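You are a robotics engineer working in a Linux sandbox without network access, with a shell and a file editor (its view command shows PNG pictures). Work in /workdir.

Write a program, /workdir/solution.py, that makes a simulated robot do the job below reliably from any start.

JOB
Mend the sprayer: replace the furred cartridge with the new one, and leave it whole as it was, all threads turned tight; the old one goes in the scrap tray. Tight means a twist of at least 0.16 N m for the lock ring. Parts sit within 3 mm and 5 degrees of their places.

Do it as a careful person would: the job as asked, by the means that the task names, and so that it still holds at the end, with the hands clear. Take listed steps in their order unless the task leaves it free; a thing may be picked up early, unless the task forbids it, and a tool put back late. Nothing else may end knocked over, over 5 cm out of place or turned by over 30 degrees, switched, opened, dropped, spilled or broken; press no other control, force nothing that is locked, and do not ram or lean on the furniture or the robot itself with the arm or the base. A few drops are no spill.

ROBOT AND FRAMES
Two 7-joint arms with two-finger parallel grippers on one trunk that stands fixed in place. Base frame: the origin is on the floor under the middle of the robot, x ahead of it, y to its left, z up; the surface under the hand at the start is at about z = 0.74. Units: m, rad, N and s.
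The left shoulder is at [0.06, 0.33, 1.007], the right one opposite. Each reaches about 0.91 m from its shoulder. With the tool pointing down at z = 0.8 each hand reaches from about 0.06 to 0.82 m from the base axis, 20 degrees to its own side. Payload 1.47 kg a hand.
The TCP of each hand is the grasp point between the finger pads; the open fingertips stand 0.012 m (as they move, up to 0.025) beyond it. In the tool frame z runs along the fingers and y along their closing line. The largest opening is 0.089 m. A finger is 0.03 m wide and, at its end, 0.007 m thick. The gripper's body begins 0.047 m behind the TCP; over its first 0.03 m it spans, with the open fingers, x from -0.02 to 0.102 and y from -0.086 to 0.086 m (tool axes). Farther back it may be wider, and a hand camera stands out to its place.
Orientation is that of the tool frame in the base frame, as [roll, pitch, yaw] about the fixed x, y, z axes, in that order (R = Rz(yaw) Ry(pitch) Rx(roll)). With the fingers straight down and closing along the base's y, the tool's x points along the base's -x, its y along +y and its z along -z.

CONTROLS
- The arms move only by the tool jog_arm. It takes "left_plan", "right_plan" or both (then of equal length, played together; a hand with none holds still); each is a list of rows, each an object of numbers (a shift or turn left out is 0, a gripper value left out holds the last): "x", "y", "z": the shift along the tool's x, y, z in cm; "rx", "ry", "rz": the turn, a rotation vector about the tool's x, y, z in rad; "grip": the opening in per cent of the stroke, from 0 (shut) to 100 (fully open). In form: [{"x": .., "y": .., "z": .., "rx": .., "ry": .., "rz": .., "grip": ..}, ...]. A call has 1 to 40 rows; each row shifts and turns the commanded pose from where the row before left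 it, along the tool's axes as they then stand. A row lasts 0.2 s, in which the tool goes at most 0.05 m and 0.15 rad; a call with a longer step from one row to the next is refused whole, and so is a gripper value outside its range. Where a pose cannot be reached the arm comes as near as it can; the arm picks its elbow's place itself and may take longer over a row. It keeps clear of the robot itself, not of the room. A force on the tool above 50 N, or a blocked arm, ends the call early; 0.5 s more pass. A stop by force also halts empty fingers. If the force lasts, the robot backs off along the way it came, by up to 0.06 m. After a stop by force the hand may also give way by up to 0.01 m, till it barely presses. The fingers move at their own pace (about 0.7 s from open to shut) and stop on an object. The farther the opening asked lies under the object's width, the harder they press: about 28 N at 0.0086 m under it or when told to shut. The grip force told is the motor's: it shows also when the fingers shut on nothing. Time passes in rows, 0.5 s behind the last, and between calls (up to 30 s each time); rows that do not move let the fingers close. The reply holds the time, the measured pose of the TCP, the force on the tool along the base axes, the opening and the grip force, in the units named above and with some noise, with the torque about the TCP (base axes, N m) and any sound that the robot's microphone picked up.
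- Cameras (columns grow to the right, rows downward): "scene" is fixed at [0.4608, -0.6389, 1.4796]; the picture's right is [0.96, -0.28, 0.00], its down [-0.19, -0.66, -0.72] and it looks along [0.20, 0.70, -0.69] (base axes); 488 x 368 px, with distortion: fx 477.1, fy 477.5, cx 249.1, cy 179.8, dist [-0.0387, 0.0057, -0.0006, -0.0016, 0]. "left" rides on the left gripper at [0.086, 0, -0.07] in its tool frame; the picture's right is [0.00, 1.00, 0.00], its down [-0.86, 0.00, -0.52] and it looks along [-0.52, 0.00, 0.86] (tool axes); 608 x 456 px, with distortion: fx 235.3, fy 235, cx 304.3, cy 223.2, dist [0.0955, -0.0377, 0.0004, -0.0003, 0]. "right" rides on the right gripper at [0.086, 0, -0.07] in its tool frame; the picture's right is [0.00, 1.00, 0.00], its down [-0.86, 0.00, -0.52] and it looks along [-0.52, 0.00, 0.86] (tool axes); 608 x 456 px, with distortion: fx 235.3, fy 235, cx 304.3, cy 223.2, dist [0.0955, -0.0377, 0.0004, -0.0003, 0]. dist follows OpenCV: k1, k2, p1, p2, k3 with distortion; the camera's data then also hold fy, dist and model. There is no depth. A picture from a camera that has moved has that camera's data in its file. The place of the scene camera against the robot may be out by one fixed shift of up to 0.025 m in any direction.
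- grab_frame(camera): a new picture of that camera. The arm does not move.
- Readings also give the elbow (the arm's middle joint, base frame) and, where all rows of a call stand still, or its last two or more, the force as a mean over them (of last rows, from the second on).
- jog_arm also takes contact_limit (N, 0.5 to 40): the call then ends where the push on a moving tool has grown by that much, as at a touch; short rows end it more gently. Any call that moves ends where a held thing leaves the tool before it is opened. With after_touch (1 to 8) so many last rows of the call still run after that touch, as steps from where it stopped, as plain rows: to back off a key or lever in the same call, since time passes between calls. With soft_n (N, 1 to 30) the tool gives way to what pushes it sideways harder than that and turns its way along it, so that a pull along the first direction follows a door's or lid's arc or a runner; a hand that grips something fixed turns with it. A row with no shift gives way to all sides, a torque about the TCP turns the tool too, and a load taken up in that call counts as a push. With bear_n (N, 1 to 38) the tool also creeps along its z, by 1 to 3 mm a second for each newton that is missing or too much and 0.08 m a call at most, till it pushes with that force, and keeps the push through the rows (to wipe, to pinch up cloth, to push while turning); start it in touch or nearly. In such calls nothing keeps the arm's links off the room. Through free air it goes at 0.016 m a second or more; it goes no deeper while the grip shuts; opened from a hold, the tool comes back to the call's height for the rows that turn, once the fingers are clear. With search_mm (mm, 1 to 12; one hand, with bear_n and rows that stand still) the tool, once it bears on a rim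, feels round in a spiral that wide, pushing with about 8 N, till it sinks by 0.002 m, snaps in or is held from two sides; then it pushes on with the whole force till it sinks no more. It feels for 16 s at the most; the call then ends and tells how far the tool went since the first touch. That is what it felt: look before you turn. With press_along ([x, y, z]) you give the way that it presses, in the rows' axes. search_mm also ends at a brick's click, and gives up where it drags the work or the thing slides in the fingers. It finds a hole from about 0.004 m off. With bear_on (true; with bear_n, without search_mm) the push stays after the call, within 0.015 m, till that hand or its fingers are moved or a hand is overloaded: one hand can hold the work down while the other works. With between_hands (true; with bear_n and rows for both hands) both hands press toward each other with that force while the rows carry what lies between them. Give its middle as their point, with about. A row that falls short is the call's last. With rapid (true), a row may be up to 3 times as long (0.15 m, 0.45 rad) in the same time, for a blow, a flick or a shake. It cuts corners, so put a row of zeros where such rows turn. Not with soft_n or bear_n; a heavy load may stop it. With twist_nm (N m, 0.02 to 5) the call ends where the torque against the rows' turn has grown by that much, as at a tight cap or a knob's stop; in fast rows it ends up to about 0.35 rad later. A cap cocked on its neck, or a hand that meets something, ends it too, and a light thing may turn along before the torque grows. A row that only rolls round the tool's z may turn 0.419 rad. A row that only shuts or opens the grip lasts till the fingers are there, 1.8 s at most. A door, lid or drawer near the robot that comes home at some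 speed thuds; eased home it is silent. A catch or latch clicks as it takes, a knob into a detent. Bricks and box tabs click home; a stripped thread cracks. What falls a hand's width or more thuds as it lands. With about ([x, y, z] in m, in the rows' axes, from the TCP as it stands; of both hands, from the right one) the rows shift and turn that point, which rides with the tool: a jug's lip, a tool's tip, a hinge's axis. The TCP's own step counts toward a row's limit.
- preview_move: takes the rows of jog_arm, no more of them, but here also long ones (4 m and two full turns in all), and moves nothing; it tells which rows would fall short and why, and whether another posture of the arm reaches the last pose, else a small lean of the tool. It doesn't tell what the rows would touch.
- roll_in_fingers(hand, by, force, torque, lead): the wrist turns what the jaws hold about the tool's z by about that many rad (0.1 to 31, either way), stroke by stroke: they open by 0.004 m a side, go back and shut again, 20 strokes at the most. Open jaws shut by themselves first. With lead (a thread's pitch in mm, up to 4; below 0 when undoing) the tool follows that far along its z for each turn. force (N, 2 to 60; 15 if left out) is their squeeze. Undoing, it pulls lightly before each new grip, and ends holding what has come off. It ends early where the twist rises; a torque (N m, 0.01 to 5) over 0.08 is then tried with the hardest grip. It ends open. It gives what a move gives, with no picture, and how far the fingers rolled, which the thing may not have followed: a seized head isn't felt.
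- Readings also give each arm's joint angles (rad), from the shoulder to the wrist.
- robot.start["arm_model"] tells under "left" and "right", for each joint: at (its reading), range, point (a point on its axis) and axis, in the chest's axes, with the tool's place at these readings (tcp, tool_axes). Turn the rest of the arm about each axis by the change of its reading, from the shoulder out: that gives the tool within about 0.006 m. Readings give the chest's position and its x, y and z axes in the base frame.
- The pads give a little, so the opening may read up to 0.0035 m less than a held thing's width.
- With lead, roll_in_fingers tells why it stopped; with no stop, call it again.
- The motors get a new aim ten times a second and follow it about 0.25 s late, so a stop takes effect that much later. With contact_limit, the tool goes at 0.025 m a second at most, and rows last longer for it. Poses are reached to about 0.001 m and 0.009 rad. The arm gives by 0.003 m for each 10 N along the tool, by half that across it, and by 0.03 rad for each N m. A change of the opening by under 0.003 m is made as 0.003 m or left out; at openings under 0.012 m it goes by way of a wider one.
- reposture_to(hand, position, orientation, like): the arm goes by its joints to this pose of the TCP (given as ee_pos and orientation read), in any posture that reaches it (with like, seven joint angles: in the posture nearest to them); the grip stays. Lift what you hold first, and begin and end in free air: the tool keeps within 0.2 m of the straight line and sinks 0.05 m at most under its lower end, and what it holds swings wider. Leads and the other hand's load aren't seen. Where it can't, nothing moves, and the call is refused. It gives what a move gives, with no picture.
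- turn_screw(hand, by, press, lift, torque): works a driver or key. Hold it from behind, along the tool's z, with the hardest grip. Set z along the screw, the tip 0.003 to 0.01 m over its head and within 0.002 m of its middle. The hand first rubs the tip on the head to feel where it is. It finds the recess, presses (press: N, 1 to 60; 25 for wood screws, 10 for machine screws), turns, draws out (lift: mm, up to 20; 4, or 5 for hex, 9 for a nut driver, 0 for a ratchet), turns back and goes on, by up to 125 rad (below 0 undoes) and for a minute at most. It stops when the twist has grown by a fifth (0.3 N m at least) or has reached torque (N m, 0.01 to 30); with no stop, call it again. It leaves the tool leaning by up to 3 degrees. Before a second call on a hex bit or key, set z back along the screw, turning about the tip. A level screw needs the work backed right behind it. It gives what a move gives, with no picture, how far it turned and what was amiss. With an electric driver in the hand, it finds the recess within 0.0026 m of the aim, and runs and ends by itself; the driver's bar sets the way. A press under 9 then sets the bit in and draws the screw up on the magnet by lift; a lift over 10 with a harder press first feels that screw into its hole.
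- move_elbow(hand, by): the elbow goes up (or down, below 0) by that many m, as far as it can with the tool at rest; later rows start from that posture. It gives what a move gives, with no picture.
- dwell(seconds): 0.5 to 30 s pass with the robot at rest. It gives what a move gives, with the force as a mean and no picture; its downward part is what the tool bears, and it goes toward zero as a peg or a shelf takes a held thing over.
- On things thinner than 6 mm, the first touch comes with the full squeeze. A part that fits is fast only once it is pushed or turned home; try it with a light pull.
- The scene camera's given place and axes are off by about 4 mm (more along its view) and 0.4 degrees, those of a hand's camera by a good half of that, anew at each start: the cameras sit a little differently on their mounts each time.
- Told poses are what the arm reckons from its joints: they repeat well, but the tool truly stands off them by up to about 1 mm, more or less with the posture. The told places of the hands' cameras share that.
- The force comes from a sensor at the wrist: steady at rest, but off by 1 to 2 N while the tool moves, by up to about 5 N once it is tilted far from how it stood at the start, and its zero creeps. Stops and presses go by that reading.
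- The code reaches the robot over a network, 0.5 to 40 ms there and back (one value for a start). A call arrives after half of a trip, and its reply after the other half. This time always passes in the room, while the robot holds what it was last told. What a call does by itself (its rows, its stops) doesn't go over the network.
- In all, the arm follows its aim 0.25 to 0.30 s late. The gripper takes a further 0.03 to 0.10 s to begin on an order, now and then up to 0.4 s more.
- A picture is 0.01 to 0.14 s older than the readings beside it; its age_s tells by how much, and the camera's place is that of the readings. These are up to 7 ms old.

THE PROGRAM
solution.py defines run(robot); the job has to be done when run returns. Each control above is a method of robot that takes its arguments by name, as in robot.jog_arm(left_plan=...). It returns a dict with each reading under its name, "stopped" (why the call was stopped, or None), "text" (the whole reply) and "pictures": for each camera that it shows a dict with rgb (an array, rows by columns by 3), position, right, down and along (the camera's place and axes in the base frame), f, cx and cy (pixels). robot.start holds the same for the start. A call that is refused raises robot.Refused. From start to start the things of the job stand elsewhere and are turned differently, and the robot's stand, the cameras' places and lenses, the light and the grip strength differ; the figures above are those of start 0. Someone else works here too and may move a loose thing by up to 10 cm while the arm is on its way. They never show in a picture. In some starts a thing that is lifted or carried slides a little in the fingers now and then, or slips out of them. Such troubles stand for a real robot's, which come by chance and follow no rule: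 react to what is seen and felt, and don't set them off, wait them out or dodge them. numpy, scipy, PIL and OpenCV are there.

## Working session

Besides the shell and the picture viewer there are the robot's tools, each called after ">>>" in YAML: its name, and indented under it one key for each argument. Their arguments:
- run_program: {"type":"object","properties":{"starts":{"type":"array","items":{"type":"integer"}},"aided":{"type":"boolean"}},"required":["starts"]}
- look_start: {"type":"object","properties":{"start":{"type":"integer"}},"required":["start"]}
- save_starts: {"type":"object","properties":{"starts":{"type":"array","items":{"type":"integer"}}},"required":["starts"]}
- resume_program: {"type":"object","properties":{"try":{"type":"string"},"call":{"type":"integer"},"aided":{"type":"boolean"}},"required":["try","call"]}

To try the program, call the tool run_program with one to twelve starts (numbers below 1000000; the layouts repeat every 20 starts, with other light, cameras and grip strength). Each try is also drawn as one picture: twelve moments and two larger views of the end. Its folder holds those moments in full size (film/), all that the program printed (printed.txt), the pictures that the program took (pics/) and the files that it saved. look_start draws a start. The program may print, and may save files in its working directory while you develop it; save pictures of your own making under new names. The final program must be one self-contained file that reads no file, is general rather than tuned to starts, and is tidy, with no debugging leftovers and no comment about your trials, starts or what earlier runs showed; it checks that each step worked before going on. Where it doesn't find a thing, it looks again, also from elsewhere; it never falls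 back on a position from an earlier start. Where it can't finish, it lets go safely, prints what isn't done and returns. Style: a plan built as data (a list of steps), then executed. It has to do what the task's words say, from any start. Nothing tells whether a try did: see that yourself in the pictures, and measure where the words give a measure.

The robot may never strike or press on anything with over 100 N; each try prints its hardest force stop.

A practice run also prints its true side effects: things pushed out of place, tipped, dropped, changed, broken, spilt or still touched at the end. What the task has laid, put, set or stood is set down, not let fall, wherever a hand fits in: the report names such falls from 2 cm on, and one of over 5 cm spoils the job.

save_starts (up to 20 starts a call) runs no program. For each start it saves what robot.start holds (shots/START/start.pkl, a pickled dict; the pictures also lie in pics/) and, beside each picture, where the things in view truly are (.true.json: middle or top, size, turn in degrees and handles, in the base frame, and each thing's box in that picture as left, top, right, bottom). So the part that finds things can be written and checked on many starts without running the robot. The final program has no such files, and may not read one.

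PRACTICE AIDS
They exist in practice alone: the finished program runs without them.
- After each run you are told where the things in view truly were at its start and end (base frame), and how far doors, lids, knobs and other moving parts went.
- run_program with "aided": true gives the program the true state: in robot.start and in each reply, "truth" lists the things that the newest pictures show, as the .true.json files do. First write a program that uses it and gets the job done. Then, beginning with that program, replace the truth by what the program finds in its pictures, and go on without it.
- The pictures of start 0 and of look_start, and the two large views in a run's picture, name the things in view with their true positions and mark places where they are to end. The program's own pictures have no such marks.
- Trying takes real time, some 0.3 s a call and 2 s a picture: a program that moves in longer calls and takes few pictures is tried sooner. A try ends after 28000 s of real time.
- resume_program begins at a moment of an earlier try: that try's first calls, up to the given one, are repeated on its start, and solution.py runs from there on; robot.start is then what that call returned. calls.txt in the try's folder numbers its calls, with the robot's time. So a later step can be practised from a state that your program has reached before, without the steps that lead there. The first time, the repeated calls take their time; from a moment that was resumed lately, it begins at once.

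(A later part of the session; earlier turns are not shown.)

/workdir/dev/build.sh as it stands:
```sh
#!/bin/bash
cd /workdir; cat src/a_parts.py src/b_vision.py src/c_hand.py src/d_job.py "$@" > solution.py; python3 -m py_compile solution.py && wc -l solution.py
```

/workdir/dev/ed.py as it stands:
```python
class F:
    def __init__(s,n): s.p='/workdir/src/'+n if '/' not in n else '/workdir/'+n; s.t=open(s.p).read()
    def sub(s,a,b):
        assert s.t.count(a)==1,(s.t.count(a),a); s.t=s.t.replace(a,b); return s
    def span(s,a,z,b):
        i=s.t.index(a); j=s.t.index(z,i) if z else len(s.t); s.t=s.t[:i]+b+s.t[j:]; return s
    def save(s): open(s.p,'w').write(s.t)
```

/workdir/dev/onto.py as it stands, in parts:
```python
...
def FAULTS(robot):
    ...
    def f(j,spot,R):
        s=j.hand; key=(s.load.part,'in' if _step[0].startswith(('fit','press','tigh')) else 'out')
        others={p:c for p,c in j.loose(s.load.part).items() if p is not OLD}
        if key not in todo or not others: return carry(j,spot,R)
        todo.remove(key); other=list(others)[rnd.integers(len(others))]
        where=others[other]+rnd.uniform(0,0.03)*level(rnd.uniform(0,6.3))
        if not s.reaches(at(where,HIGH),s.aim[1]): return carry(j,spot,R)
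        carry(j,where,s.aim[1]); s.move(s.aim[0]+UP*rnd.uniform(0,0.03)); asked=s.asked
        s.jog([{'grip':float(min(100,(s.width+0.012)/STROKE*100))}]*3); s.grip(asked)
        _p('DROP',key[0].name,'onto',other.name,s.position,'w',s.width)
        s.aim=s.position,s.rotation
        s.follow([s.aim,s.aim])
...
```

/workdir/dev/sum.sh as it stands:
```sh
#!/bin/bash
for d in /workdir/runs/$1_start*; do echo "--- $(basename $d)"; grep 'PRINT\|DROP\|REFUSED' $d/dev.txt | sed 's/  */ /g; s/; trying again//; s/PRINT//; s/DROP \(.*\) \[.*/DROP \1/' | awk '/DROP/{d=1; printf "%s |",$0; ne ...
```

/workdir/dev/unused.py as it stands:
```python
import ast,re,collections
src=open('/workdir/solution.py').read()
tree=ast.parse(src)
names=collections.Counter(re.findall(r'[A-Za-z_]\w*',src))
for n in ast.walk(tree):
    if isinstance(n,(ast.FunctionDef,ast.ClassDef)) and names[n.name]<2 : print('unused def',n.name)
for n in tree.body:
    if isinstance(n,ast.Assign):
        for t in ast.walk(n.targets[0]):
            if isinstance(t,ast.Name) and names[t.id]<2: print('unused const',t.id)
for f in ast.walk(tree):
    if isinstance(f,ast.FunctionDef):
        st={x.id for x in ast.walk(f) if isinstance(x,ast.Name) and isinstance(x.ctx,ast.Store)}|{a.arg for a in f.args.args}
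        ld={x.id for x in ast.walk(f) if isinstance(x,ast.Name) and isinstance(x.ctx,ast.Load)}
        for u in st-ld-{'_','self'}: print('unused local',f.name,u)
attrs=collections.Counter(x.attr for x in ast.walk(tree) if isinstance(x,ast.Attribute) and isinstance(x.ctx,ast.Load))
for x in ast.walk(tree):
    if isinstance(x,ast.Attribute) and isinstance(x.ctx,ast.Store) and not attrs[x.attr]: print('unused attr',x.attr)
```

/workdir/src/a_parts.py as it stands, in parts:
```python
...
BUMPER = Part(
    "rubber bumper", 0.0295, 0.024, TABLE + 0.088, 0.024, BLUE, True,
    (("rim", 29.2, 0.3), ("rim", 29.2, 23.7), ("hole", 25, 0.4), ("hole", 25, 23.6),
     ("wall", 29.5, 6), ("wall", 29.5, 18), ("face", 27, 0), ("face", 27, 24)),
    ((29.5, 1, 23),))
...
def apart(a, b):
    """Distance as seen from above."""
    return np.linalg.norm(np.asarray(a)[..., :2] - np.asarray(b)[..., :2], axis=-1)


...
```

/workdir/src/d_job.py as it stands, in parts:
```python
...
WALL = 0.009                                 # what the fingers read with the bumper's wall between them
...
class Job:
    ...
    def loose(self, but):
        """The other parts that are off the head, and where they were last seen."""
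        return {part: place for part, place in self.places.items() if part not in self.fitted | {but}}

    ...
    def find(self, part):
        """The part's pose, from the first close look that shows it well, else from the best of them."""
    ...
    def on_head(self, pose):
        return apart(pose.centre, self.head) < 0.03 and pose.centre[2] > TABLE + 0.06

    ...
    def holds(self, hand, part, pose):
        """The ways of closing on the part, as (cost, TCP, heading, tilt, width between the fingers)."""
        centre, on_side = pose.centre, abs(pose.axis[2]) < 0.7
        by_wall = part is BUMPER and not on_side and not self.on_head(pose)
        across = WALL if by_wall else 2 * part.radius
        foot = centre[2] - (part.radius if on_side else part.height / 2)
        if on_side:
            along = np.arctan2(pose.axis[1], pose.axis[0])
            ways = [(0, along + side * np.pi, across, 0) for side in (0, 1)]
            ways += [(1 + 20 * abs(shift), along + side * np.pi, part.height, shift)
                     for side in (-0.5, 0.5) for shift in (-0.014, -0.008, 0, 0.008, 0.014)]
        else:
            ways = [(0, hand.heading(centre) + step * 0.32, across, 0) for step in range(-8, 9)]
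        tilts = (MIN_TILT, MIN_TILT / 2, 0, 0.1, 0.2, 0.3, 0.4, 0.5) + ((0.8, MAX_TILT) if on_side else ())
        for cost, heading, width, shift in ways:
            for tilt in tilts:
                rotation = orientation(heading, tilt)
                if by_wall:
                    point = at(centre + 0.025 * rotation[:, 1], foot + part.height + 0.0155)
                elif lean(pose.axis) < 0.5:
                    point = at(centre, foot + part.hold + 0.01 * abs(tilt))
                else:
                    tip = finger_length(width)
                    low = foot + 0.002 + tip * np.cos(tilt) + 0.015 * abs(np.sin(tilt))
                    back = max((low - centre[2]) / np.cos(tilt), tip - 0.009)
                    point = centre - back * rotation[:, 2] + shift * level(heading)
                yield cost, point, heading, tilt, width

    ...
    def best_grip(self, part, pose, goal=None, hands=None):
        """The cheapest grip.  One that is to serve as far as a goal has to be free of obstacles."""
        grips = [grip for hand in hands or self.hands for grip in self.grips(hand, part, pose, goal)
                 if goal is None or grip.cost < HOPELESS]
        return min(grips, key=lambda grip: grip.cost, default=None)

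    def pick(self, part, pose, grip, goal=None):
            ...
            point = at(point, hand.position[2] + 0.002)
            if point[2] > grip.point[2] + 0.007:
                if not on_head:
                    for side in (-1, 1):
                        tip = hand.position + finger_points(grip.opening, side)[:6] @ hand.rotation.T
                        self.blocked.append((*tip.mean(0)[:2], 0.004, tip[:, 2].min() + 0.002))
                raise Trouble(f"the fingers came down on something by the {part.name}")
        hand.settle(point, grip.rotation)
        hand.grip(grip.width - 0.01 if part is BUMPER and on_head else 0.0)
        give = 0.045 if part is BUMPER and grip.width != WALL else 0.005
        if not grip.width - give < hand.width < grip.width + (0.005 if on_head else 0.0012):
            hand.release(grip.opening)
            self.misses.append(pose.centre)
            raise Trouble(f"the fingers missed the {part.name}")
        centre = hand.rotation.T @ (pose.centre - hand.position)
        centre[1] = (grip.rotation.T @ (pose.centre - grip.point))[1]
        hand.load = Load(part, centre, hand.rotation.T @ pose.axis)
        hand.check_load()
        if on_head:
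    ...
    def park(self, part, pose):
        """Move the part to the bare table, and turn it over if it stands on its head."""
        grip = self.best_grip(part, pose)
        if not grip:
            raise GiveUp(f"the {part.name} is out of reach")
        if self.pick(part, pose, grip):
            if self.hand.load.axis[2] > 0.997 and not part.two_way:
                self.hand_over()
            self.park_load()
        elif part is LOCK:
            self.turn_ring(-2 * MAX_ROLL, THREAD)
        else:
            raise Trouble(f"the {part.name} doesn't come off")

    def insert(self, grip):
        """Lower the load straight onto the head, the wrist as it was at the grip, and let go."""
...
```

>>> run_program:
  starts: [0,2,5,7,8,10,12,16,17,18]
  aided: true

```text
start 0: the program ran to its end; ended at 824 s after 499 calls; force stops 0; side effects: none; picture: runs/031_start0/film.png
truly, at the start (base frame, m): new cartridge middle [0.518, 0.165, 0.764], turned -97.0 degrees; spray rose middle [0.62, 0.03, 0.84], turned -90.0 degrees; lock ring middle [0.62, 0.03, 0.827], turned -90.0 degrees; rubber bumper middle [0.62, 0.03, 0.84], turned -90.0 degrees; spray scrap top [0.64, -0.21, 0.744], turned -90.0 degrees; white parts tray middle [0.593, 0.236, 0.746], turned -97.0 degrees; scrap tray middle [0.64, -0.21, 0.755], turned -90.0 degrees
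truly, at the end (base frame, m): 
The sprayer is mended.

start 2: the program ran to its end; ended at 753 s after 461 calls; force stops 0; side effects: none; picture: runs/031_start2/film.png
truly, at the start (base frame, m): new cartridge middle [0.516, 0.374, 0.764], turned -81.0 degrees; spray rose middle [0.57, 0.18, 0.84], turned -90.0 degrees; lock ring middle [0.57, 0.18, 0.827], turned -90.0 degrees; rubber bumper middle [0.57, 0.18, 0.84], turned -90.0 degrees; spray scrap top [0.59, -0.06, 0.744], turned -90.0 degrees; scrap tray middle [0.59, -0.06, 0.755], turned -90.0 degrees
truly, at the end (base frame, m): new cartridge middle [0.57, 0.18, 0.818], turned -103.0 degrees; swirl ring middle [0.471, 0.092, 0.75], turned 52.0 degrees; spray rose middle [0.479, 0.191, 0.75], turned -102.0 degrees; lock ring middle [0.44, 0.219, 0.758], turned -160.0 degrees; rubber bumper middle [0.47, 0.09, 0.752], turned -104.0 degrees; furred cartridge middle [0.591, -0.06, 0.764], turned -110.0 degrees; spray scrap top [0.59, -0.06, 0.744], turned -90.0 degrees; white parts tray middle [0.568, 0.463, 0.746], turned -81.0 degrees
Stopped: too many tries.  Not done: fit the swirl ring; fit the spray rose; fit the lock r

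start 5: the program ran to its end; ended at 893 s after 548 calls; force stops 0; side effects: none; picture: runs/031_start5/film.png
truly, at the start (base frame, m): new cartridge middle [0.507, 0.114, 0.764], turned -83.0 degrees; spray rose middle [0.57, -0.02, 0.84], turned -90.0 degrees; lock ring middle [0.57, -0.02, 0.827], turned -90.0 degrees; rubber bumper middle [0.57, -0.02, 0.84], turned -90.0 degrees; spray scrap top [0.59, -0.26, 0.744], turned -90.0 degrees; scrap tray middle [0.59, -0.26, 0.755], turned -90.0 degrees; white parts tray middle [0.562, 0.201, 0.746], turned -83.0 degrees
truly, at the end (base frame, m): spray rose middle [0.571, -0.019, 0.84], turned -91.0 degrees; lock ring middle [0.57, -0.02, 0.827], turned 26.0 degrees; rubber bumper middle [0.57, -0.02, 0.84], turned -89.0 degrees; furred cartridge middle [0.59, -0.262, 0.753], turned -85.0 degrees; spray scrap top [0.591, -0.26, 0.744], turned -90.0 degrees; scrap tray middle [0.591, -0.26, 0.755], turned -90.0 degrees; white parts tray middle [0.562, 0.201, 0.746], turned -83.0 degrees
The sprayer is mended.

start 7: the program ran to its end; ended at 983 s after 619 calls; force stops 0; side effects: none; picture: runs/031_start7/film.png
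truly, at the start (base frame, m): new cartridge middle [0.613, 0.191, 0.764], turned -114.0 degrees; spray rose middle [0.67, -0.02, 0.84], turned -90.0 degrees; lock ring middle [0.67, -0.02, 0.827], turned -90.0 degrees; rubber bumper middle [0.67, -0.02, 0.84], turned -90.0 degrees; spray scrap top [0.69, -0.26, 0.744], turned -90.0 degrees; scrap tray middle [0.69, -0.26, 0.755], turned -90.0 degrees
truly, at the end (base frame, m): swirl ring middle [0.671, -0.019, 0.829], turned 57.0 degrees; spray rose middle [0.671, -0.02, 0.84], turned -90.0 degrees; lock ring middle [0.67, -0.02, 0.827], turned -165.0 degrees; rubber bumper middle [0.67, -0.02, 0.84], turned -88.0 degrees; furred cartridge middle [0.688, -0.259, 0.764], turned -111.0 degrees; spray scrap top [0.69, -0.26, 0.744], turned -90.0 degrees
The sprayer is mended.

start 8: the program ran to its end; ended at 989 s after 605 calls; force stops 0; side effects: none; picture: runs/031_start8/film.png
truly, at the start (base frame, m): new cartridge middle [0.417, 0.209, 0.764], turned -110.0 degrees; spray rose middle [0.57, 0.03, 0.84], turned -90.0 degrees; lock ring middle [0.57, 0.03, 0.827], turned -90.0 degrees; rubber bumper middle [0.57, 0.03, 0.84], turned -90.0 degrees; spray scrap top [0.59, -0.21, 0.744], turned -90.0 degrees; white parts tray middle [0.505, 0.263, 0.746], turned -110.0 degrees; scrap tray middle [0.59, -0.21, 0.755], turned -90.0 degrees
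truly, at the end (base frame, m): spray rose middle [0.571, 0.03, 0.84], turned -94.0 degrees; lock ring middle [0.57, 0.03, 0.827], turned 26.0 degrees; rubber bumper middle [0.57, 0.03, 0.84], turned -86.0 degrees; furred cartridge middle [0.588, -0.21, 0.764], turned -112.0 degrees; spray scrap top [0.59, -0.21, 0.744], turned -90.0 degrees; white parts tray middle [0.505, 0.263, 0.746], turned -110.0 degrees; scrap tray middle [0.59, -0.21, 0.755], turned -90.0 degrees
The sprayer is mended.

start 10: the program ran to its end; ended at 870 s after 563 calls; force stops 0; side effects: none; picture: runs/031_start10/film.png
truly, at the start (base frame, m): new cartridge middle [0.577, 0.262, 0.764], turned -83.0 degrees; spray rose middle [0.57, 0.08, 0.84], turned -90.0 degrees; lock ring middle [0.57, 0.08, 0.827], turned -90.0 degrees; rubber bumper middle [0.57, 0.08, 0.84], turned -90.0 degrees; spray scrap top [0.59, -0.16, 0.744], turned -90.0 degrees; scrap tray middle [0.59, -0.16, 0.755], turned -90.0 degrees
truly, at the end (base frame, m): spray rose middle [0.57, 0.08, 0.84], turned -89.0 degrees; lock ring middle [0.57, 0.08, 0.827], turned 22.0 degrees; rubber bumper middle [0.57, 0.08, 0.84], turned -85.0 degrees; furred cartridge middle [0.587, -0.16, 0.764], turned -107.0 degrees; spray scrap top [0.59, -0.16, 0.744], turned -90.0 degrees; white parts tray middle [0.632, 0.35, 0.746], turned -83.0 degrees; scrap tray middle [0.59, -0.16, 0.755], turned -90.0 degrees
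The sprayer is mended.

start 12: the program ran to its end; ended at 992 s after 624 calls; force stops 0; side effects: none; picture: runs/031_start12/film.png
truly, at the start (base frame, m): new cartridge middle [0.52, 0.26, 0.764], turned -82.0 degrees; spray rose middle [0.62, 0.08, 0.84], turned -90.0 degrees; lock ring middle [0.62, 0.08, 0.827], turned -90.0 degrees; rubber bumper middle [0.62, 0.08, 0.84], turned -90.0 degrees; spray scrap top [0.64, -0.16, 0.744], turned -90.0 degrees; white parts tray middle [0.573, 0.349, 0.746], turned -82.0 degrees; scrap tray middle [0.64, -0.16, 0.755], turned -90.0 degrees
truly, at the end (base frame, m): spray rose middle [0.62, 0.08, 0.84], turned -98.0 degrees; lock ring middle [0.62, 0.08, 0.827], turned 23.0 degrees; rubber bumper middle [0.62, 0.08, 0.84], turned -82.0 degrees; furred cartridge middle [0.636, -0.172, 0.753], turned 67.0 degrees; spray scrap top [0.64, -0.16, 0.744], turned -90.0 degrees; white parts tray middle [0.573, 0.352, 0.746], turned -81.0 degrees
The sprayer is mended.

start 16: the program ran to its end; ended at 900 s after 577 calls; force stops 0; side effects: none; picture: runs/031_start16/film.png
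truly, at the start (base frame, m): new cartridge middle [0.539, 0.316, 0.764], turned -100.0 degrees; spray rose middle [0.57, 0.13, 0.84], turned -90.0 degrees; lock ring middle [0.57, 0.13, 0.827], turned -90.0 degrees; rubber bumper middle [0.57, 0.13, 0.84], turned -90.0 degrees; spray scrap top [0.59, -0.11, 0.744], turned -90.0 degrees; white parts tray middle [0.617, 0.383, 0.746], turned -100.0 degrees; scrap tray middle [0.59, -0.11, 0.755], turned -90.0 degrees
truly, at the end (base frame, m): spray rose middle [0.57, 0.13, 0.84], turned -90.0 degrees; lock ring middle [0.57, 0.13, 0.827], turned 25.0 degrees; rubber bumper middle [0.57, 0.13, 0.84], turned -86.0 degrees; furred cartridge middle [0.593, -0.109, 0.753], turned -89.0 degrees; spray scrap top [0.591, -0.111, 0.744], turned -90.0 degrees; white parts tray middle [0.617, 0.383, 0.746], turned -100.0 degrees
The sprayer is mended.

start 17: the program ran to its end; ended at 1268 s after 757 calls; force stops 0; side effects: none; picture: runs/031_start17/film.png
truly, at the start (base frame, m): new cartridge middle [0.624, 0.247, 0.764], turned -100.0 degrees; spray rose middle [0.67, 0.08, 0.84], turned -90.0 degrees; lock ring middle [0.67, 0.08, 0.827], turned -90.0 degrees; rubber bumper middle [0.67, 0.08, 0.84], turned -90.0 degrees; spray scrap top [0.69, -0.16, 0.744], turned -90.0 degrees; scrap tray middle [0.69, -0.16, 0.755], turned -90.0 degrees; white parts tray middle [0.701, 0.314, 0.746], turned -100.0 degrees
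truly, at the end (base frame, m): spray rose middle [0.67, 0.08, 0.84], turned -93.0 degrees; lock ring middle [0.67, 0.08, 0.827], turned -106.0 degrees; rubber bumper middle [0.67, 0.08, 0.84], turned -88.0 degrees; furred cartridge middle [0.713, -0.134, 0.753], turned -157.0 degrees; spray scrap top [0.69, -0.16, 0.744], turned -90.0 degrees; white parts tray middle [0.701, 0.314, 0.746], turned -100.0 degrees
The sprayer is mended.

start 18: the program ran to its end; ended at 1051 s after 628 calls; force stops 0; side effects: none; picture: runs/031_start18/film.png
truly, at the start (base frame, m): new cartridge middle [0.432, 0.256, 0.764], turned -110.0 degrees; spray rose middle [0.57, 0.08, 0.84], turned -90.0 degrees; lock ring middle [0.57, 0.08, 0.827], turned -90.0 degrees; rubber bumper middle [0.57, 0.08, 0.84], turned -90.0 degrees; spray scrap top [0.59, -0.16, 0.744], turned -90.0 degrees; white parts tray middle [0.52, 0.31, 0.746], turned -110.0 degrees; scrap tray middle [0.59, -0.16, 0.755], turned -90.0 degrees
truly, at the end (base frame, m): spray rose middle [0.57, 0.08, 0.84], turned 76.0 degrees; lock ring middle [0.57, 0.08, 0.827], turned 25.0 degrees; rubber bumper middle [0.57, 0.08, 0.84], turned -88.0 degrees; furred cartridge middle [0.589, -0.16, 0.764], turned -113.0 degrees; spray scrap top [0.59, -0.16, 0.744], turned -90.0 degrees; white parts tray middle [0.548, 0.302, 0.746], turned -109.0 degrees; scrap tray middle [0.59, -0.16, 0.755], turned -90.0 degrees
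The sprayer is mended.
```

```bash
cd /workdir && dev/sum.sh 031 | cut -c1-420; grep -n -A12 DROP runs/031_start2/dev.txt | cut -c1-170 | sed 's/  */ /g' | grep -v swing | head -40; tail -4 runs/031_start0/dev.txt | cut -c1-200
```

```text
--- 031_start0
 114.3 DROP rubber bumper | 342.4 DROP swirl ring | 823.7  The sprayer is mended. |
--- 031_start10
 112.0 DROP rubber bumper | 549.8 DROP lock ring | 869.6  The sprayer is mended. |
--- 031_start12
 396.4 DROP furred cartridge | 625.8  the fingers missed the spray rose | 723.9 DROP spray rose | 991.5  The sprayer is mended. |
--- 031_start16
 371.5 DROP furred cartridge | 466.3 DROP new cartridge | 900.0  The sprayer is mended. |
--- 031_start17
 256.3 DROP lock ring | 610.9 DROP furred cartridge | 949.5  the fingers missed the lock ring |1268.3  The sprayer is mended. |
--- 031_start18
 333.8 DROP swirl ring | 553.5 DROP spray rose | 596.2  the fingers missed the spray rose | 645.4  the fingers missed the spray rose | 683.5  the fingers missed the spray rose |1051.0  The sprayer is mended. |
--- 031_start2
 321.7 DROP spray rose | 370.2 DROP swirl ring | 566.9  the fingers came down on something by the swirl ring | 603.9  the fingers came down on something by the swirl ring | 642.4  the fingers came down on something by the swirl ring | 681.1  the fingers came down on something by the swirl ring | 723.3  the fingers came down on something by the swirl ring | 744.2  Stopped: too many tries. Not done: fit the swirl ring;
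--- 031_start5
 398.4 DROP furred cartridge | 513.5 DROP new cartridge | 892.9  The sprayer is mended. |
--- 031_start7
 248.9 DROP lock ring | 534.5 DROP swirl ring | 983.4  The sprayer is mended. |
--- 031_start8
 280.9 DROP spray rose | 457.3 DROP new cartridge | 500.7  the fingers missed the new cartridge | 535.1  the fingers missed the new cartridge | 567.2  the fingers missed the new cartridge | 989.1  The sprayer is mended. |
42: 321.7 DROP spray rose [0.4685 0.1558 0.8405] w 0.0
43- 322.5 PRINT the spray rose slipped out of the fingers; trying again
44- 342.9 inspect 49 l spray rose [0.4803 0.1888] [0.4803 0.1887 0.749 ] lean 0 score 0.69 err [ 0.3 0.7 -1. ] tilt 0
45- 342.9 inspect 49 l spray rose [0.4685 0.1558] [0.4803 0.1887 0.749 ] lean 0 score 0.69 err [ 0.3 0.7 -1. ] tilt 0
46- 342.9 == take off the swirl ring call 187 cpu 78 [ 0.5 0. -0.1 2.3 0. 0.9 -0. ] [-0.2 -0.5 -0.2 2.4 -0.1 1.2 0.1]
47- 352.5 inspect 52 l swirl ring [0.5692 0.1793] [0.5693 0.1807 0.8279] lean 0 score 0.88 err [-0.7 0.7 -1.1] tilt 0
48- 352.5 pick l [0.5693 0.1807 0.8444] cost 0.00 open 0.056 w 0.034 tilt 0.00 roll 0.00
49- 359.1 feel 6 short -0.3 False
50- 362.6 load 53 [-0.2 0.1 15.2] [-0. 0. -1.] w 0.0329 score 0.69 err [-0.9 1.3 -0.3] tilt 0
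51- 364.5 feel 10 short -0.1 False
52- 364.5 set_down [0.4 0.141 0.74 ] tilt 0.00
53: 370.2 DROP swirl ring [0.5254 0.17 0.8787] w 0.0
54- 370.9 PRINT the swirl ring slipped out of the fingers; trying again
55- 380.5 inspect 56 l swirl ring [0.5255 0.17 ] NONE (array([0.471, 0.092, 0.75 ]), 0)
58- 430.9 inspect 65 l swirl ring [0.61 0.19] NONE (array([0.471, 0.092, 0.75 ]), 0)
59- 453.3 inspect 71 l swirl ring [0.4708 0.092 ] [0.4709 0.0924 0.75 ] lean 0 score 0.78 err [-0.1 0.4 0. ] tilt 0
60- 453.3 inspect 71 l swirl ring [0.48 0.12] [0.4709 0.0924 0.75 ] lean 0 score 0.78 err [-0.1 0.4 0. ] tilt 0
61- 453.3 == scrap the furred cartridge call 257 cpu 114 [ 0.3 0.1 0.3 2.1 -0. 0.9 0. ] [-0.2 -0.5 -0.2 2.4 -0.1 1.2 0.1]
62- 467.6 inspect 77 l furred cartridge [0.5692 0.1793] [0.5698 0.1809 0.8214] lean 0 score 0.65 err [-0.2 0.9 3.4] tilt 0
63- 467.6 pick l [0.5698 0.1809 0.8484] cost 0.00 open 0.040 w 0.018 tilt 0.00 roll 0.00
64- 480.2 feel 6 short -0.4 False
65- 482.2 load 78 [-0.1 -0. 30.4] [ 0. -0. -1.] w 0.018 score 0.46 err [-0.1 1.2 -0.2] tilt 0
 823.7 head [0.6204 0.0309 0.84  ] axes [array([0.6201, 0.0306, 0.84  ]), array([0.6204, 0.0309, 0.84  ])] mounts [array([-0.0002,  0.0022,  0.0014, -0.0049, -0.0027,  0.0011]), array([ 0.0007, -0.000
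 [ 0.694  -0.2738]
 [ 0.694  -0.1458]
 [ 0.586  -0.1458]]
```

View /workdir/runs/031_start0/film.png

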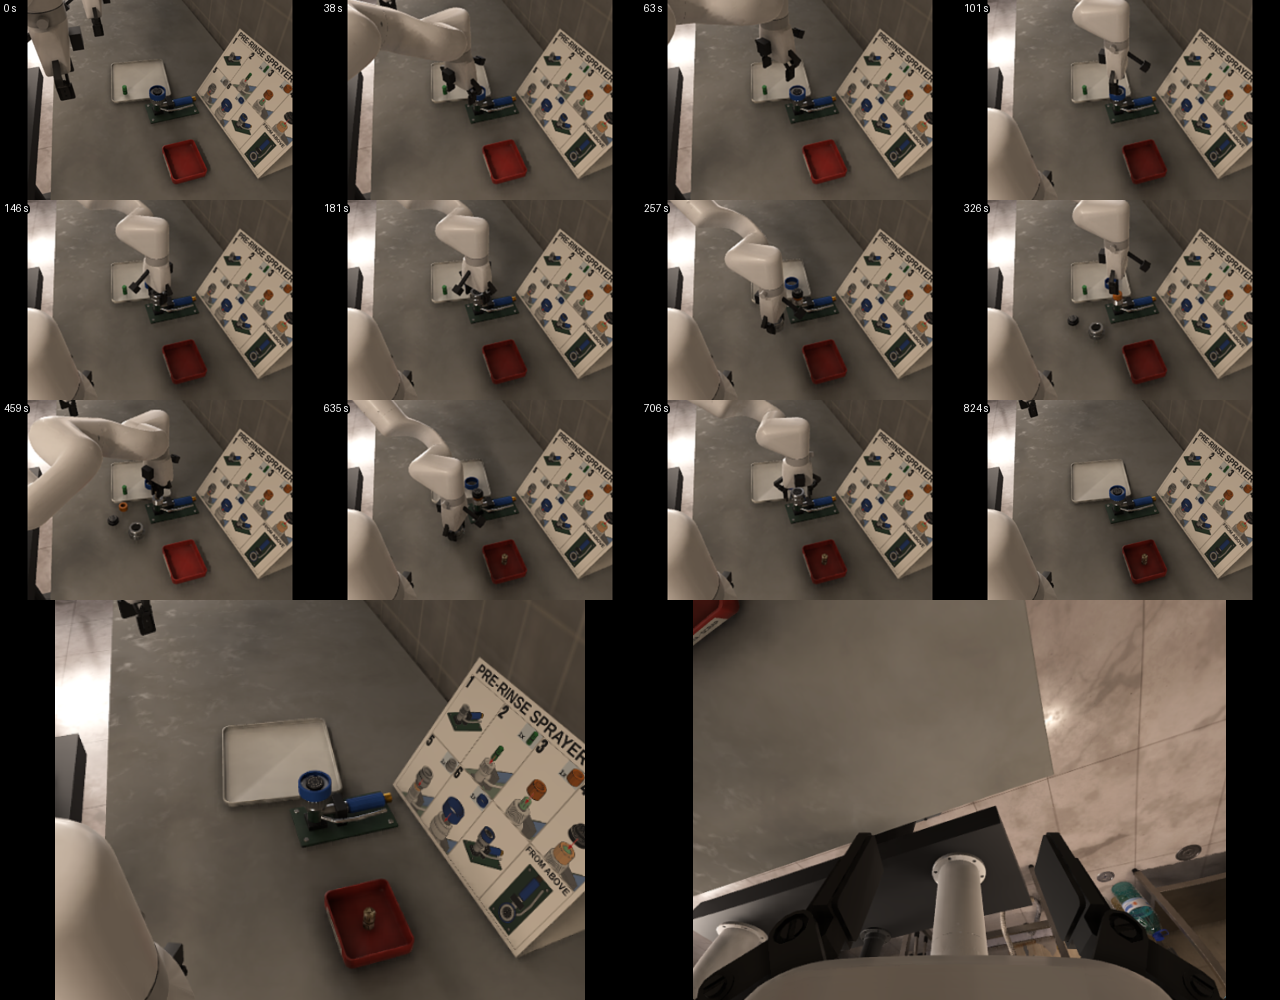

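```bash
cd /workdir && python3 - <<'EOF'
import sys; sys.path.insert(0,'dev')
from ed import F
f=F('d_job.py')
f.sub('''        by_wall = part is BUMPER and not on_side and not self.on_head(pose)
''','''        filled = self.on_head(pose) or any(apart(place, centre) < 0.02 for place in self.loose(part).values())
        by_wall = part is BUMPER and not on_side and not filled
''')
f.sub('''        hand.grip(grip.width - 0.01 if part is BUMPER and on_head else 0.0)
        give = 0.045 if part is BUMPER and grip.width != WALL else 0.005
''','''        soft = part is BUMPER and grip.width != WALL
        hand.grip(grip.width - 0.01 if soft and (on_head or abs(pose.axis[2]) > 0.7) else 0.0)
        give = 0.045 if soft else 0.005
''')
f.sub('''        """Move the part to the bare table, and turn it over if it stands on its head."""
        grip = self.best_grip(part, pose)
''','''        """Stand the part on the bare table, right way up; or first the ring that it has fallen into."""
        for ring, place in self.loose(part).items():
            if (apart(place, pose.centre) < ring.radius - part.radius
                    and pose.centre[2] < place[2] + ring.height / 2):
                part, pose = ring, self.find(ring)
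                break
        grip = self.best_grip(part, pose)
''')
f.save()
EOF
sed -e "s/^    todo=\[(LOCK.*/    todo=[(LOCK,'out'),(ROSE,'out'),(SWIRL,'out'),(OLD,'out'),(NEW,'in'),(SWIRL,'in'),(ROSE,'in')]/" -e "s/other=list(others)\[rnd.integers(len(others))\]/other=NEW if key[0] is LOCK else BUMPER/" -e "s/rnd.uniform(0,0.03)\*level/rnd.uniform(0,0.004)*level/" -e "s/UP\*rnd.uniform(0,0.03)/UP*0.001/" dev/onto.py > dev/into.py; dev/build.sh dev/wrap.py dev/into.py
```

```text
1467 solution.py
```

>>> run_program:
  starts: [2,5,6,11,13,16]
  aided: true

```text
start 2: the program ran to its end; ended at 1079 s after 653 calls; force stops 0; side effects: none; picture: runs/032_start2/film.png
truly, at the start (base frame, m): new cartridge middle [0.516, 0.374, 0.764], turned -81.0 degrees; spray rose middle [0.57, 0.18, 0.84], turned -90.0 degrees; lock ring middle [0.57, 0.18, 0.827], turned -90.0 degrees; rubber bumper middle [0.57, 0.18, 0.84], turned -90.0 degrees; spray scrap top [0.59, -0.06, 0.744], turned -90.0 degrees; scrap tray middle [0.59, -0.06, 0.755], turned -90.0 degrees
truly, at the end (base frame, m): spray rose middle [0.57, 0.18, 0.84], turned -82.0 degrees; lock ring middle [0.57, 0.18, 0.827], turned 35.0 degrees; rubber bumper middle [0.57, 0.18, 0.84], turned -87.0 degrees; furred cartridge middle [0.591, -0.059, 0.753], turned -24.0 degrees; spray scrap top [0.59, -0.06, 0.744], turned -90.0 degrees; white parts tray middle [0.568, 0.463, 0.746], turned -81.0 degrees
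The sprayer is mended.

start 5: the program ran to its end; ended at 1699 s after 966 calls; force stops 0; side effects: none; picture: runs/032_start5/film.png
truly, at the start (base frame, m): new cartridge middle [0.507, 0.114, 0.764], turned -83.0 degrees; spray rose middle [0.57, -0.02, 0.84], turned -90.0 degrees; lock ring middle [0.57, -0.02, 0.827], turned -90.0 degrees; rubber bumper middle [0.57, -0.02, 0.84], turned -90.0 degrees; spray scrap top [0.59, -0.26, 0.744], turned -90.0 degrees; scrap tray middle [0.59, -0.26, 0.755], turned -90.0 degrees; white parts tray middle [0.562, 0.201, 0.746], turned -83.0 degrees
truly, at the end (base frame, m): spray rose middle [0.57, -0.02, 0.84], turned -91.0 degrees; lock ring middle [0.57, -0.02, 0.827], turned 18.0 degrees; rubber bumper middle [0.57, -0.02, 0.84], turned -95.0 degrees; furred cartridge middle [0.591, -0.261, 0.764], turned -112.0 degrees; spray scrap top [0.59, -0.26, 0.744], turned -90.0 degrees; scrap tray middle [0.59, -0.26, 0.755], turned -90.0 degrees; white parts tray middle [0.562, 0.201, 0.746], turned -83.0 degrees
The sprayer is mended.

start 6: the program ran to its end; ended at 869 s after 555 calls; force stops 0; side effects: none; picture: runs/032_start6/film.png
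truly, at the start (base frame, m): new cartridge middle [0.549, 0.204, 0.764], turned -109.0 degrees; spray rose middle [0.62, 0.03, 0.84], turned -90.0 degrees; lock ring middle [0.62, 0.03, 0.827], turned -90.0 degrees; rubber bumper middle [0.62, 0.03, 0.84], turned -90.0 degrees; spray scrap top [0.64, -0.21, 0.744], turned -90.0 degrees; white parts tray middle [0.637, 0.258, 0.746], turned -109.0 degrees
truly, at the end (base frame, m): spray rose middle [0.621, 0.03, 0.84], turned -89.0 degrees; lock ring middle [0.62, 0.03, 0.827], turned 106.0 degrees; rubber bumper middle [0.62, 0.03, 0.84], turned -86.0 degrees; furred cartridge middle [0.64, -0.208, 0.764], turned -110.0 degrees; spray scrap top [0.64, -0.21, 0.744], turned -90.0 degrees; white parts tray middle [0.636, 0.258, 0.746], turned -109.0 degrees; scrap tray middle [0.64, -0.21, 0.755], turned -90.0 degrees
The sprayer is mended.

start 11: the program ran to its end; ended at 835 s after 539 calls; force stops 0; side effects: none; picture: runs/032_start11/film.png
truly, at the start (base frame, m): new cartridge middle [0.514, 0.161, 0.764], turned -71.0 degrees; spray rose middle [0.57, -0.02, 0.84], turned -90.0 degrees; lock ring middle [0.57, -0.02, 0.827], turned -90.0 degrees; rubber bumper middle [0.57, -0.02, 0.84], turned -90.0 degrees; spray scrap top [0.59, -0.26, 0.744], turned -90.0 degrees; scrap tray middle [0.59, -0.26, 0.755], turned -90.0 degrees; white parts tray middle [0.548, 0.258, 0.746], turned -71.0 degrees
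truly, at the end (base frame, m): spray rose middle [0.57, -0.02, 0.84], turned -76.0 degrees; lock ring middle [0.57, -0.02, 0.827], turned 29.0 degrees; rubber bumper middle [0.57, -0.02, 0.84], turned -92.0 degrees; furred cartridge middle [0.589, -0.26, 0.764], turned -117.0 degrees; spray scrap top [0.59, -0.26, 0.744], turned -90.0 degrees; white parts tray middle [0.548, 0.258, 0.746], turned -71.0 degrees; scrap tray middle [0.59, -0.26, 0.755], turned -90.0 degrees
The sprayer is mended.

start 13: the program ran to its end; ended at 835 s after 524 calls; force stops 0; side effects: none; picture: runs/032_start13/film.png
truly, at the start (base frame, m): new cartridge middle [0.514, 0.242, 0.764], turned -112.0 degrees; spray rose middle [0.62, 0.03, 0.84], turned -90.0 degrees; lock ring middle [0.62, 0.03, 0.827], turned -90.0 degrees; rubber bumper middle [0.62, 0.03, 0.84], turned -90.0 degrees; spray scrap top [0.64, -0.21, 0.744], turned -90.0 degrees; scrap tray middle [0.64, -0.21, 0.755], turned -90.0 degrees; white parts tray middle [0.605, 0.291, 0.746], turned -112.0 degrees
truly, at the end (base frame, m): spray rose middle [0.62, 0.03, 0.84], turned -80.0 degrees; lock ring middle [0.62, 0.03, 0.827], turned 62.0 degrees; rubber bumper middle [0.62, 0.03, 0.84], turned -89.0 degrees; furred cartridge middle [0.641, -0.208, 0.764], turned -113.0 degrees; spray scrap top [0.64, -0.21, 0.744], turned -90.0 degrees; white parts tray middle [0.605, 0.291, 0.746], turned -112.0 degrees; scrap tray middle [0.64, -0.21, 0.755], turned -90.0 degrees
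The sprayer is mended.

start 16: the program ran to its end; ended at 830 s after 542 calls; force stops 0; side effects: none; picture: runs/032_start16/film.png
truly, at the start (base frame, m): new cartridge middle [0.539, 0.316, 0.764], turned -100.0 degrees; spray rose middle [0.57, 0.13, 0.84], turned -90.0 degrees; lock ring middle [0.57, 0.13, 0.827], turned -90.0 degrees; rubber bumper middle [0.57, 0.13, 0.84], turned -90.0 degrees; spray scrap top [0.59, -0.11, 0.744], turned -90.0 degrees; white parts tray middle [0.617, 0.383, 0.746], turned -100.0 degrees; scrap tray middle [0.59, -0.11, 0.755], turned -90.0 degrees
truly, at the end (base frame, m): spray rose middle [0.57, 0.131, 0.84], turned -104.0 degrees; lock ring middle [0.57, 0.13, 0.827], turned 38.0 degrees; rubber bumper middle [0.57, 0.13, 0.84], turned -88.0 degrees; furred cartridge middle [0.589, -0.112, 0.764], turned -106.0 degrees; spray scrap top [0.59, -0.11, 0.744], turned -90.0 degrees; white parts tray middle [0.617, 0.383, 0.746], turned -100.0 degrees
The sprayer is mended.
```

```bash
cd /workdir && dev/sum.sh 032 | cut -c1-700; grep -h 'pick\|DROP\|== ' runs/032_start5/dev.txt | cut -c1-100 | sed 's/  */ /g' | sed -n 8,60p; dev/build.sh; awk 'length>110{print FNR": "$0}' solution.py; python3 dev/unused.py; grep -n -i 'truth\|open(\|start [0-9]\|debug\|trial' solution.py
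```

```text
--- 032_start11
 114.2  the rubber bumper slipped out of the fingers | 280.0 DROP spray rose onto rubber bumper | 398.9 DROP furred cartridge onto rubber bumper | 834.8  The sprayer is mended. |
--- 032_start13
 233.6 DROP lock ring onto new cartridge | 285.5 DROP spray rose onto rubber bumper | 835.2  The sprayer is mended. |
--- 032_start16
 234.0 DROP lock ring onto new cartridge | 532.4 DROP spray rose onto rubber bumper | 829.9  The sprayer is mended. |
--- 032_start2
 265.6 DROP lock ring onto new cartridge | 394.7 DROP furred cartridge onto rubber bumper | 533.7  the fingers missed the new cartridge | 689.7  the fingers missed the spray rose |1079.0  The sprayer is mended. |
--- 032_start5
 234.7 DROP lock ring onto new cartridge | 319.7 DROP swirl ring onto rubber bumper | 681.1  the fingers missed the new cartridge |1137.2  the fingers missed the new cartridge |1699.0  The sprayer is mended. |
--- 032_start6
 238.3 DROP lock ring onto new cartridge | 570.0 DROP spray rose onto rubber bumper | 868.9  The sprayer is mended. |
 234.7 DROP lock ring onto new cartridge [0.5112 0.1155 0.8218] w 0.0
 245.3 == take off the spray rose call 149 cpu 33 [ 0.4 0.2 0. 2. -0. 0.9 0. ] [-0.2 -0.5 -0
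 258.6 pick l [ 0.57 -0.0219 0.855 ] cost 0.00 open 0.063 w 0.041 tilt 0.00 roll 0.00
 293.5 == take off the swirl ring call 178 cpu 44 [ 0.6 0.2 0.2 2.1 -0. 0.9 0. ] [-0.2 -0.5 -0
 301.7 pick l [ 0.5702 -0.0215 0.8451] cost 0.00 open 0.056 w 0.034 tilt 0.00 roll 0.00
 319.7 DROP swirl ring onto rubber bumper [ 0.4635 -0.0896 0.8246] w 0.0
 330.6 == scrap the furred cartridge call 207 cpu 50 [ 0.7 0.4 0.2 1.7 -0.1 1. 0.1] [-0.2 -0.5
 356.9 pick r [ 0.5711 -0.021 0.8439] cost 0.30 open 0.040 w 0.018 tilt 0.00 roll 0.00
 409.6 == fit the new cartridge call 257 cpu 69 [-0.2 -0.5 -0.2 2.4 -0.1 1.2 0.1] [ 0.1 0.3 0.1
 663.7 pick l [0.522 0.1329 0.8135] cost 3.80 open 0.040 w 0.018 tilt 0.00 roll -0.00
 944.0 pick l [0.5139 0.1281 0.7674] cost 0.00 open 0.078 w 0.056 tilt 0.00 roll 0.00
1117.4 pick l [0.3901 0.0603 0.809 ] cost 8.83 open 0.040 w 0.018 tilt 0.00 roll 0.00
1161.8 pick l [0.381 0.0586 0.7647] cost 0.00 open 0.078 w 0.056 tilt 0.00 roll 0.00
1239.4 pick l [0.6612 0.1723 0.7701] cost 1.50 open 0.062 w 0.040 tilt 0.00 roll 0.34
1276.0 pick l [0.3794 0.0575 0.7712] cost 0.24 open 0.040 w 0.018 tilt -0.52 roll -0.01
1316.8 pick l [ 0.4211 -0.2009 0.7841] cost 0.00 open 0.040 w 0.018 tilt 0.00 roll 0.00
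1367.3 == fit the swirl ring call 759 cpu 457 [ 0.4 0.6 0.3 1.5 -0.2 1.1 0.1] [-0.2 -0.5 -0.2 
1390.1 pick l [ 0.461 -0.0913 0.7634] cost 0.00 open 0.081 w 0.059 tilt 0.00 roll 0.00
1422.0 pick l [ 0.4629 -0.0892 0.7667] cost 0.06 open 0.056 w 0.034 tilt 0.00 roll -0.32
1451.8 == fit the spray rose call 811 cpu 476 [ 0.4 0.6 0.3 1.5 -0.2 1.1 0.1] [-0.2 -0.5 -0.2 
1457.4 pick l [ 0.4015 -0.0213 0.7651] cost 0.10 open 0.063 w 0.041 tilt 0.00 roll 0.00
1488.7 == fit the lock ring call 839 cpu 491 [ 0.4 0.6 0.3 1.5 -0.2 1.1 0.1] [-0.2 -0.5 -0.2 2
1500.3 pick l [0.5794 0.1978 0.7678] cost 0.03 open 0.078 w 0.056 tilt 0.00 roll -0.00
1535.5 == tighten the lock ring call 867 cpu 499 [ 0.4 0.6 0.2 1.5 -0.1 1.1 0.1] [-0.2 -0.5 -0.
1627.5 == fit the rubber bumper call 914 cpu 509 [ 0.5 0.6 0.2 1.5 -0.1 1.1 0.1] [-0.2 -0.5 -0.
1643.2 pick l [0.3652 0.0406 0.7792] cost 0.01 open 0.024 w 0.009 tilt 0.00 roll 0.06
1677.4 == press the rubber bumper call 949 cpu 515 [ 0.4 0.6 0.2 1.5 -0.1 1.1 0.1] [-0.2 -0.5 -
1693.8 == clear hands call 964 cpu 517 [ 0.4 0.6 0.2 1.5 -0.1 1.1 0.1] [-0.2 -0.5 -0.2 2.4 -0.
1384 solution.py
312:        trials = x + spread * random.standard_normal((400, 6))
313:        trials[0] = x
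314:        centres, axes = centre + (trials * prior)[:, :3], turn((trials * prior)[:, 3:]) @ axis
316:        best = trials[np.argsort(0.006 * (trials ** 2).sum(1) - scores)[:12]]
```

```bash
cd /workdir && sed -i 's/\btrials\b/draws/g' src/b_vision.py && dev/build.sh
```

```text
1384 solution.py
```

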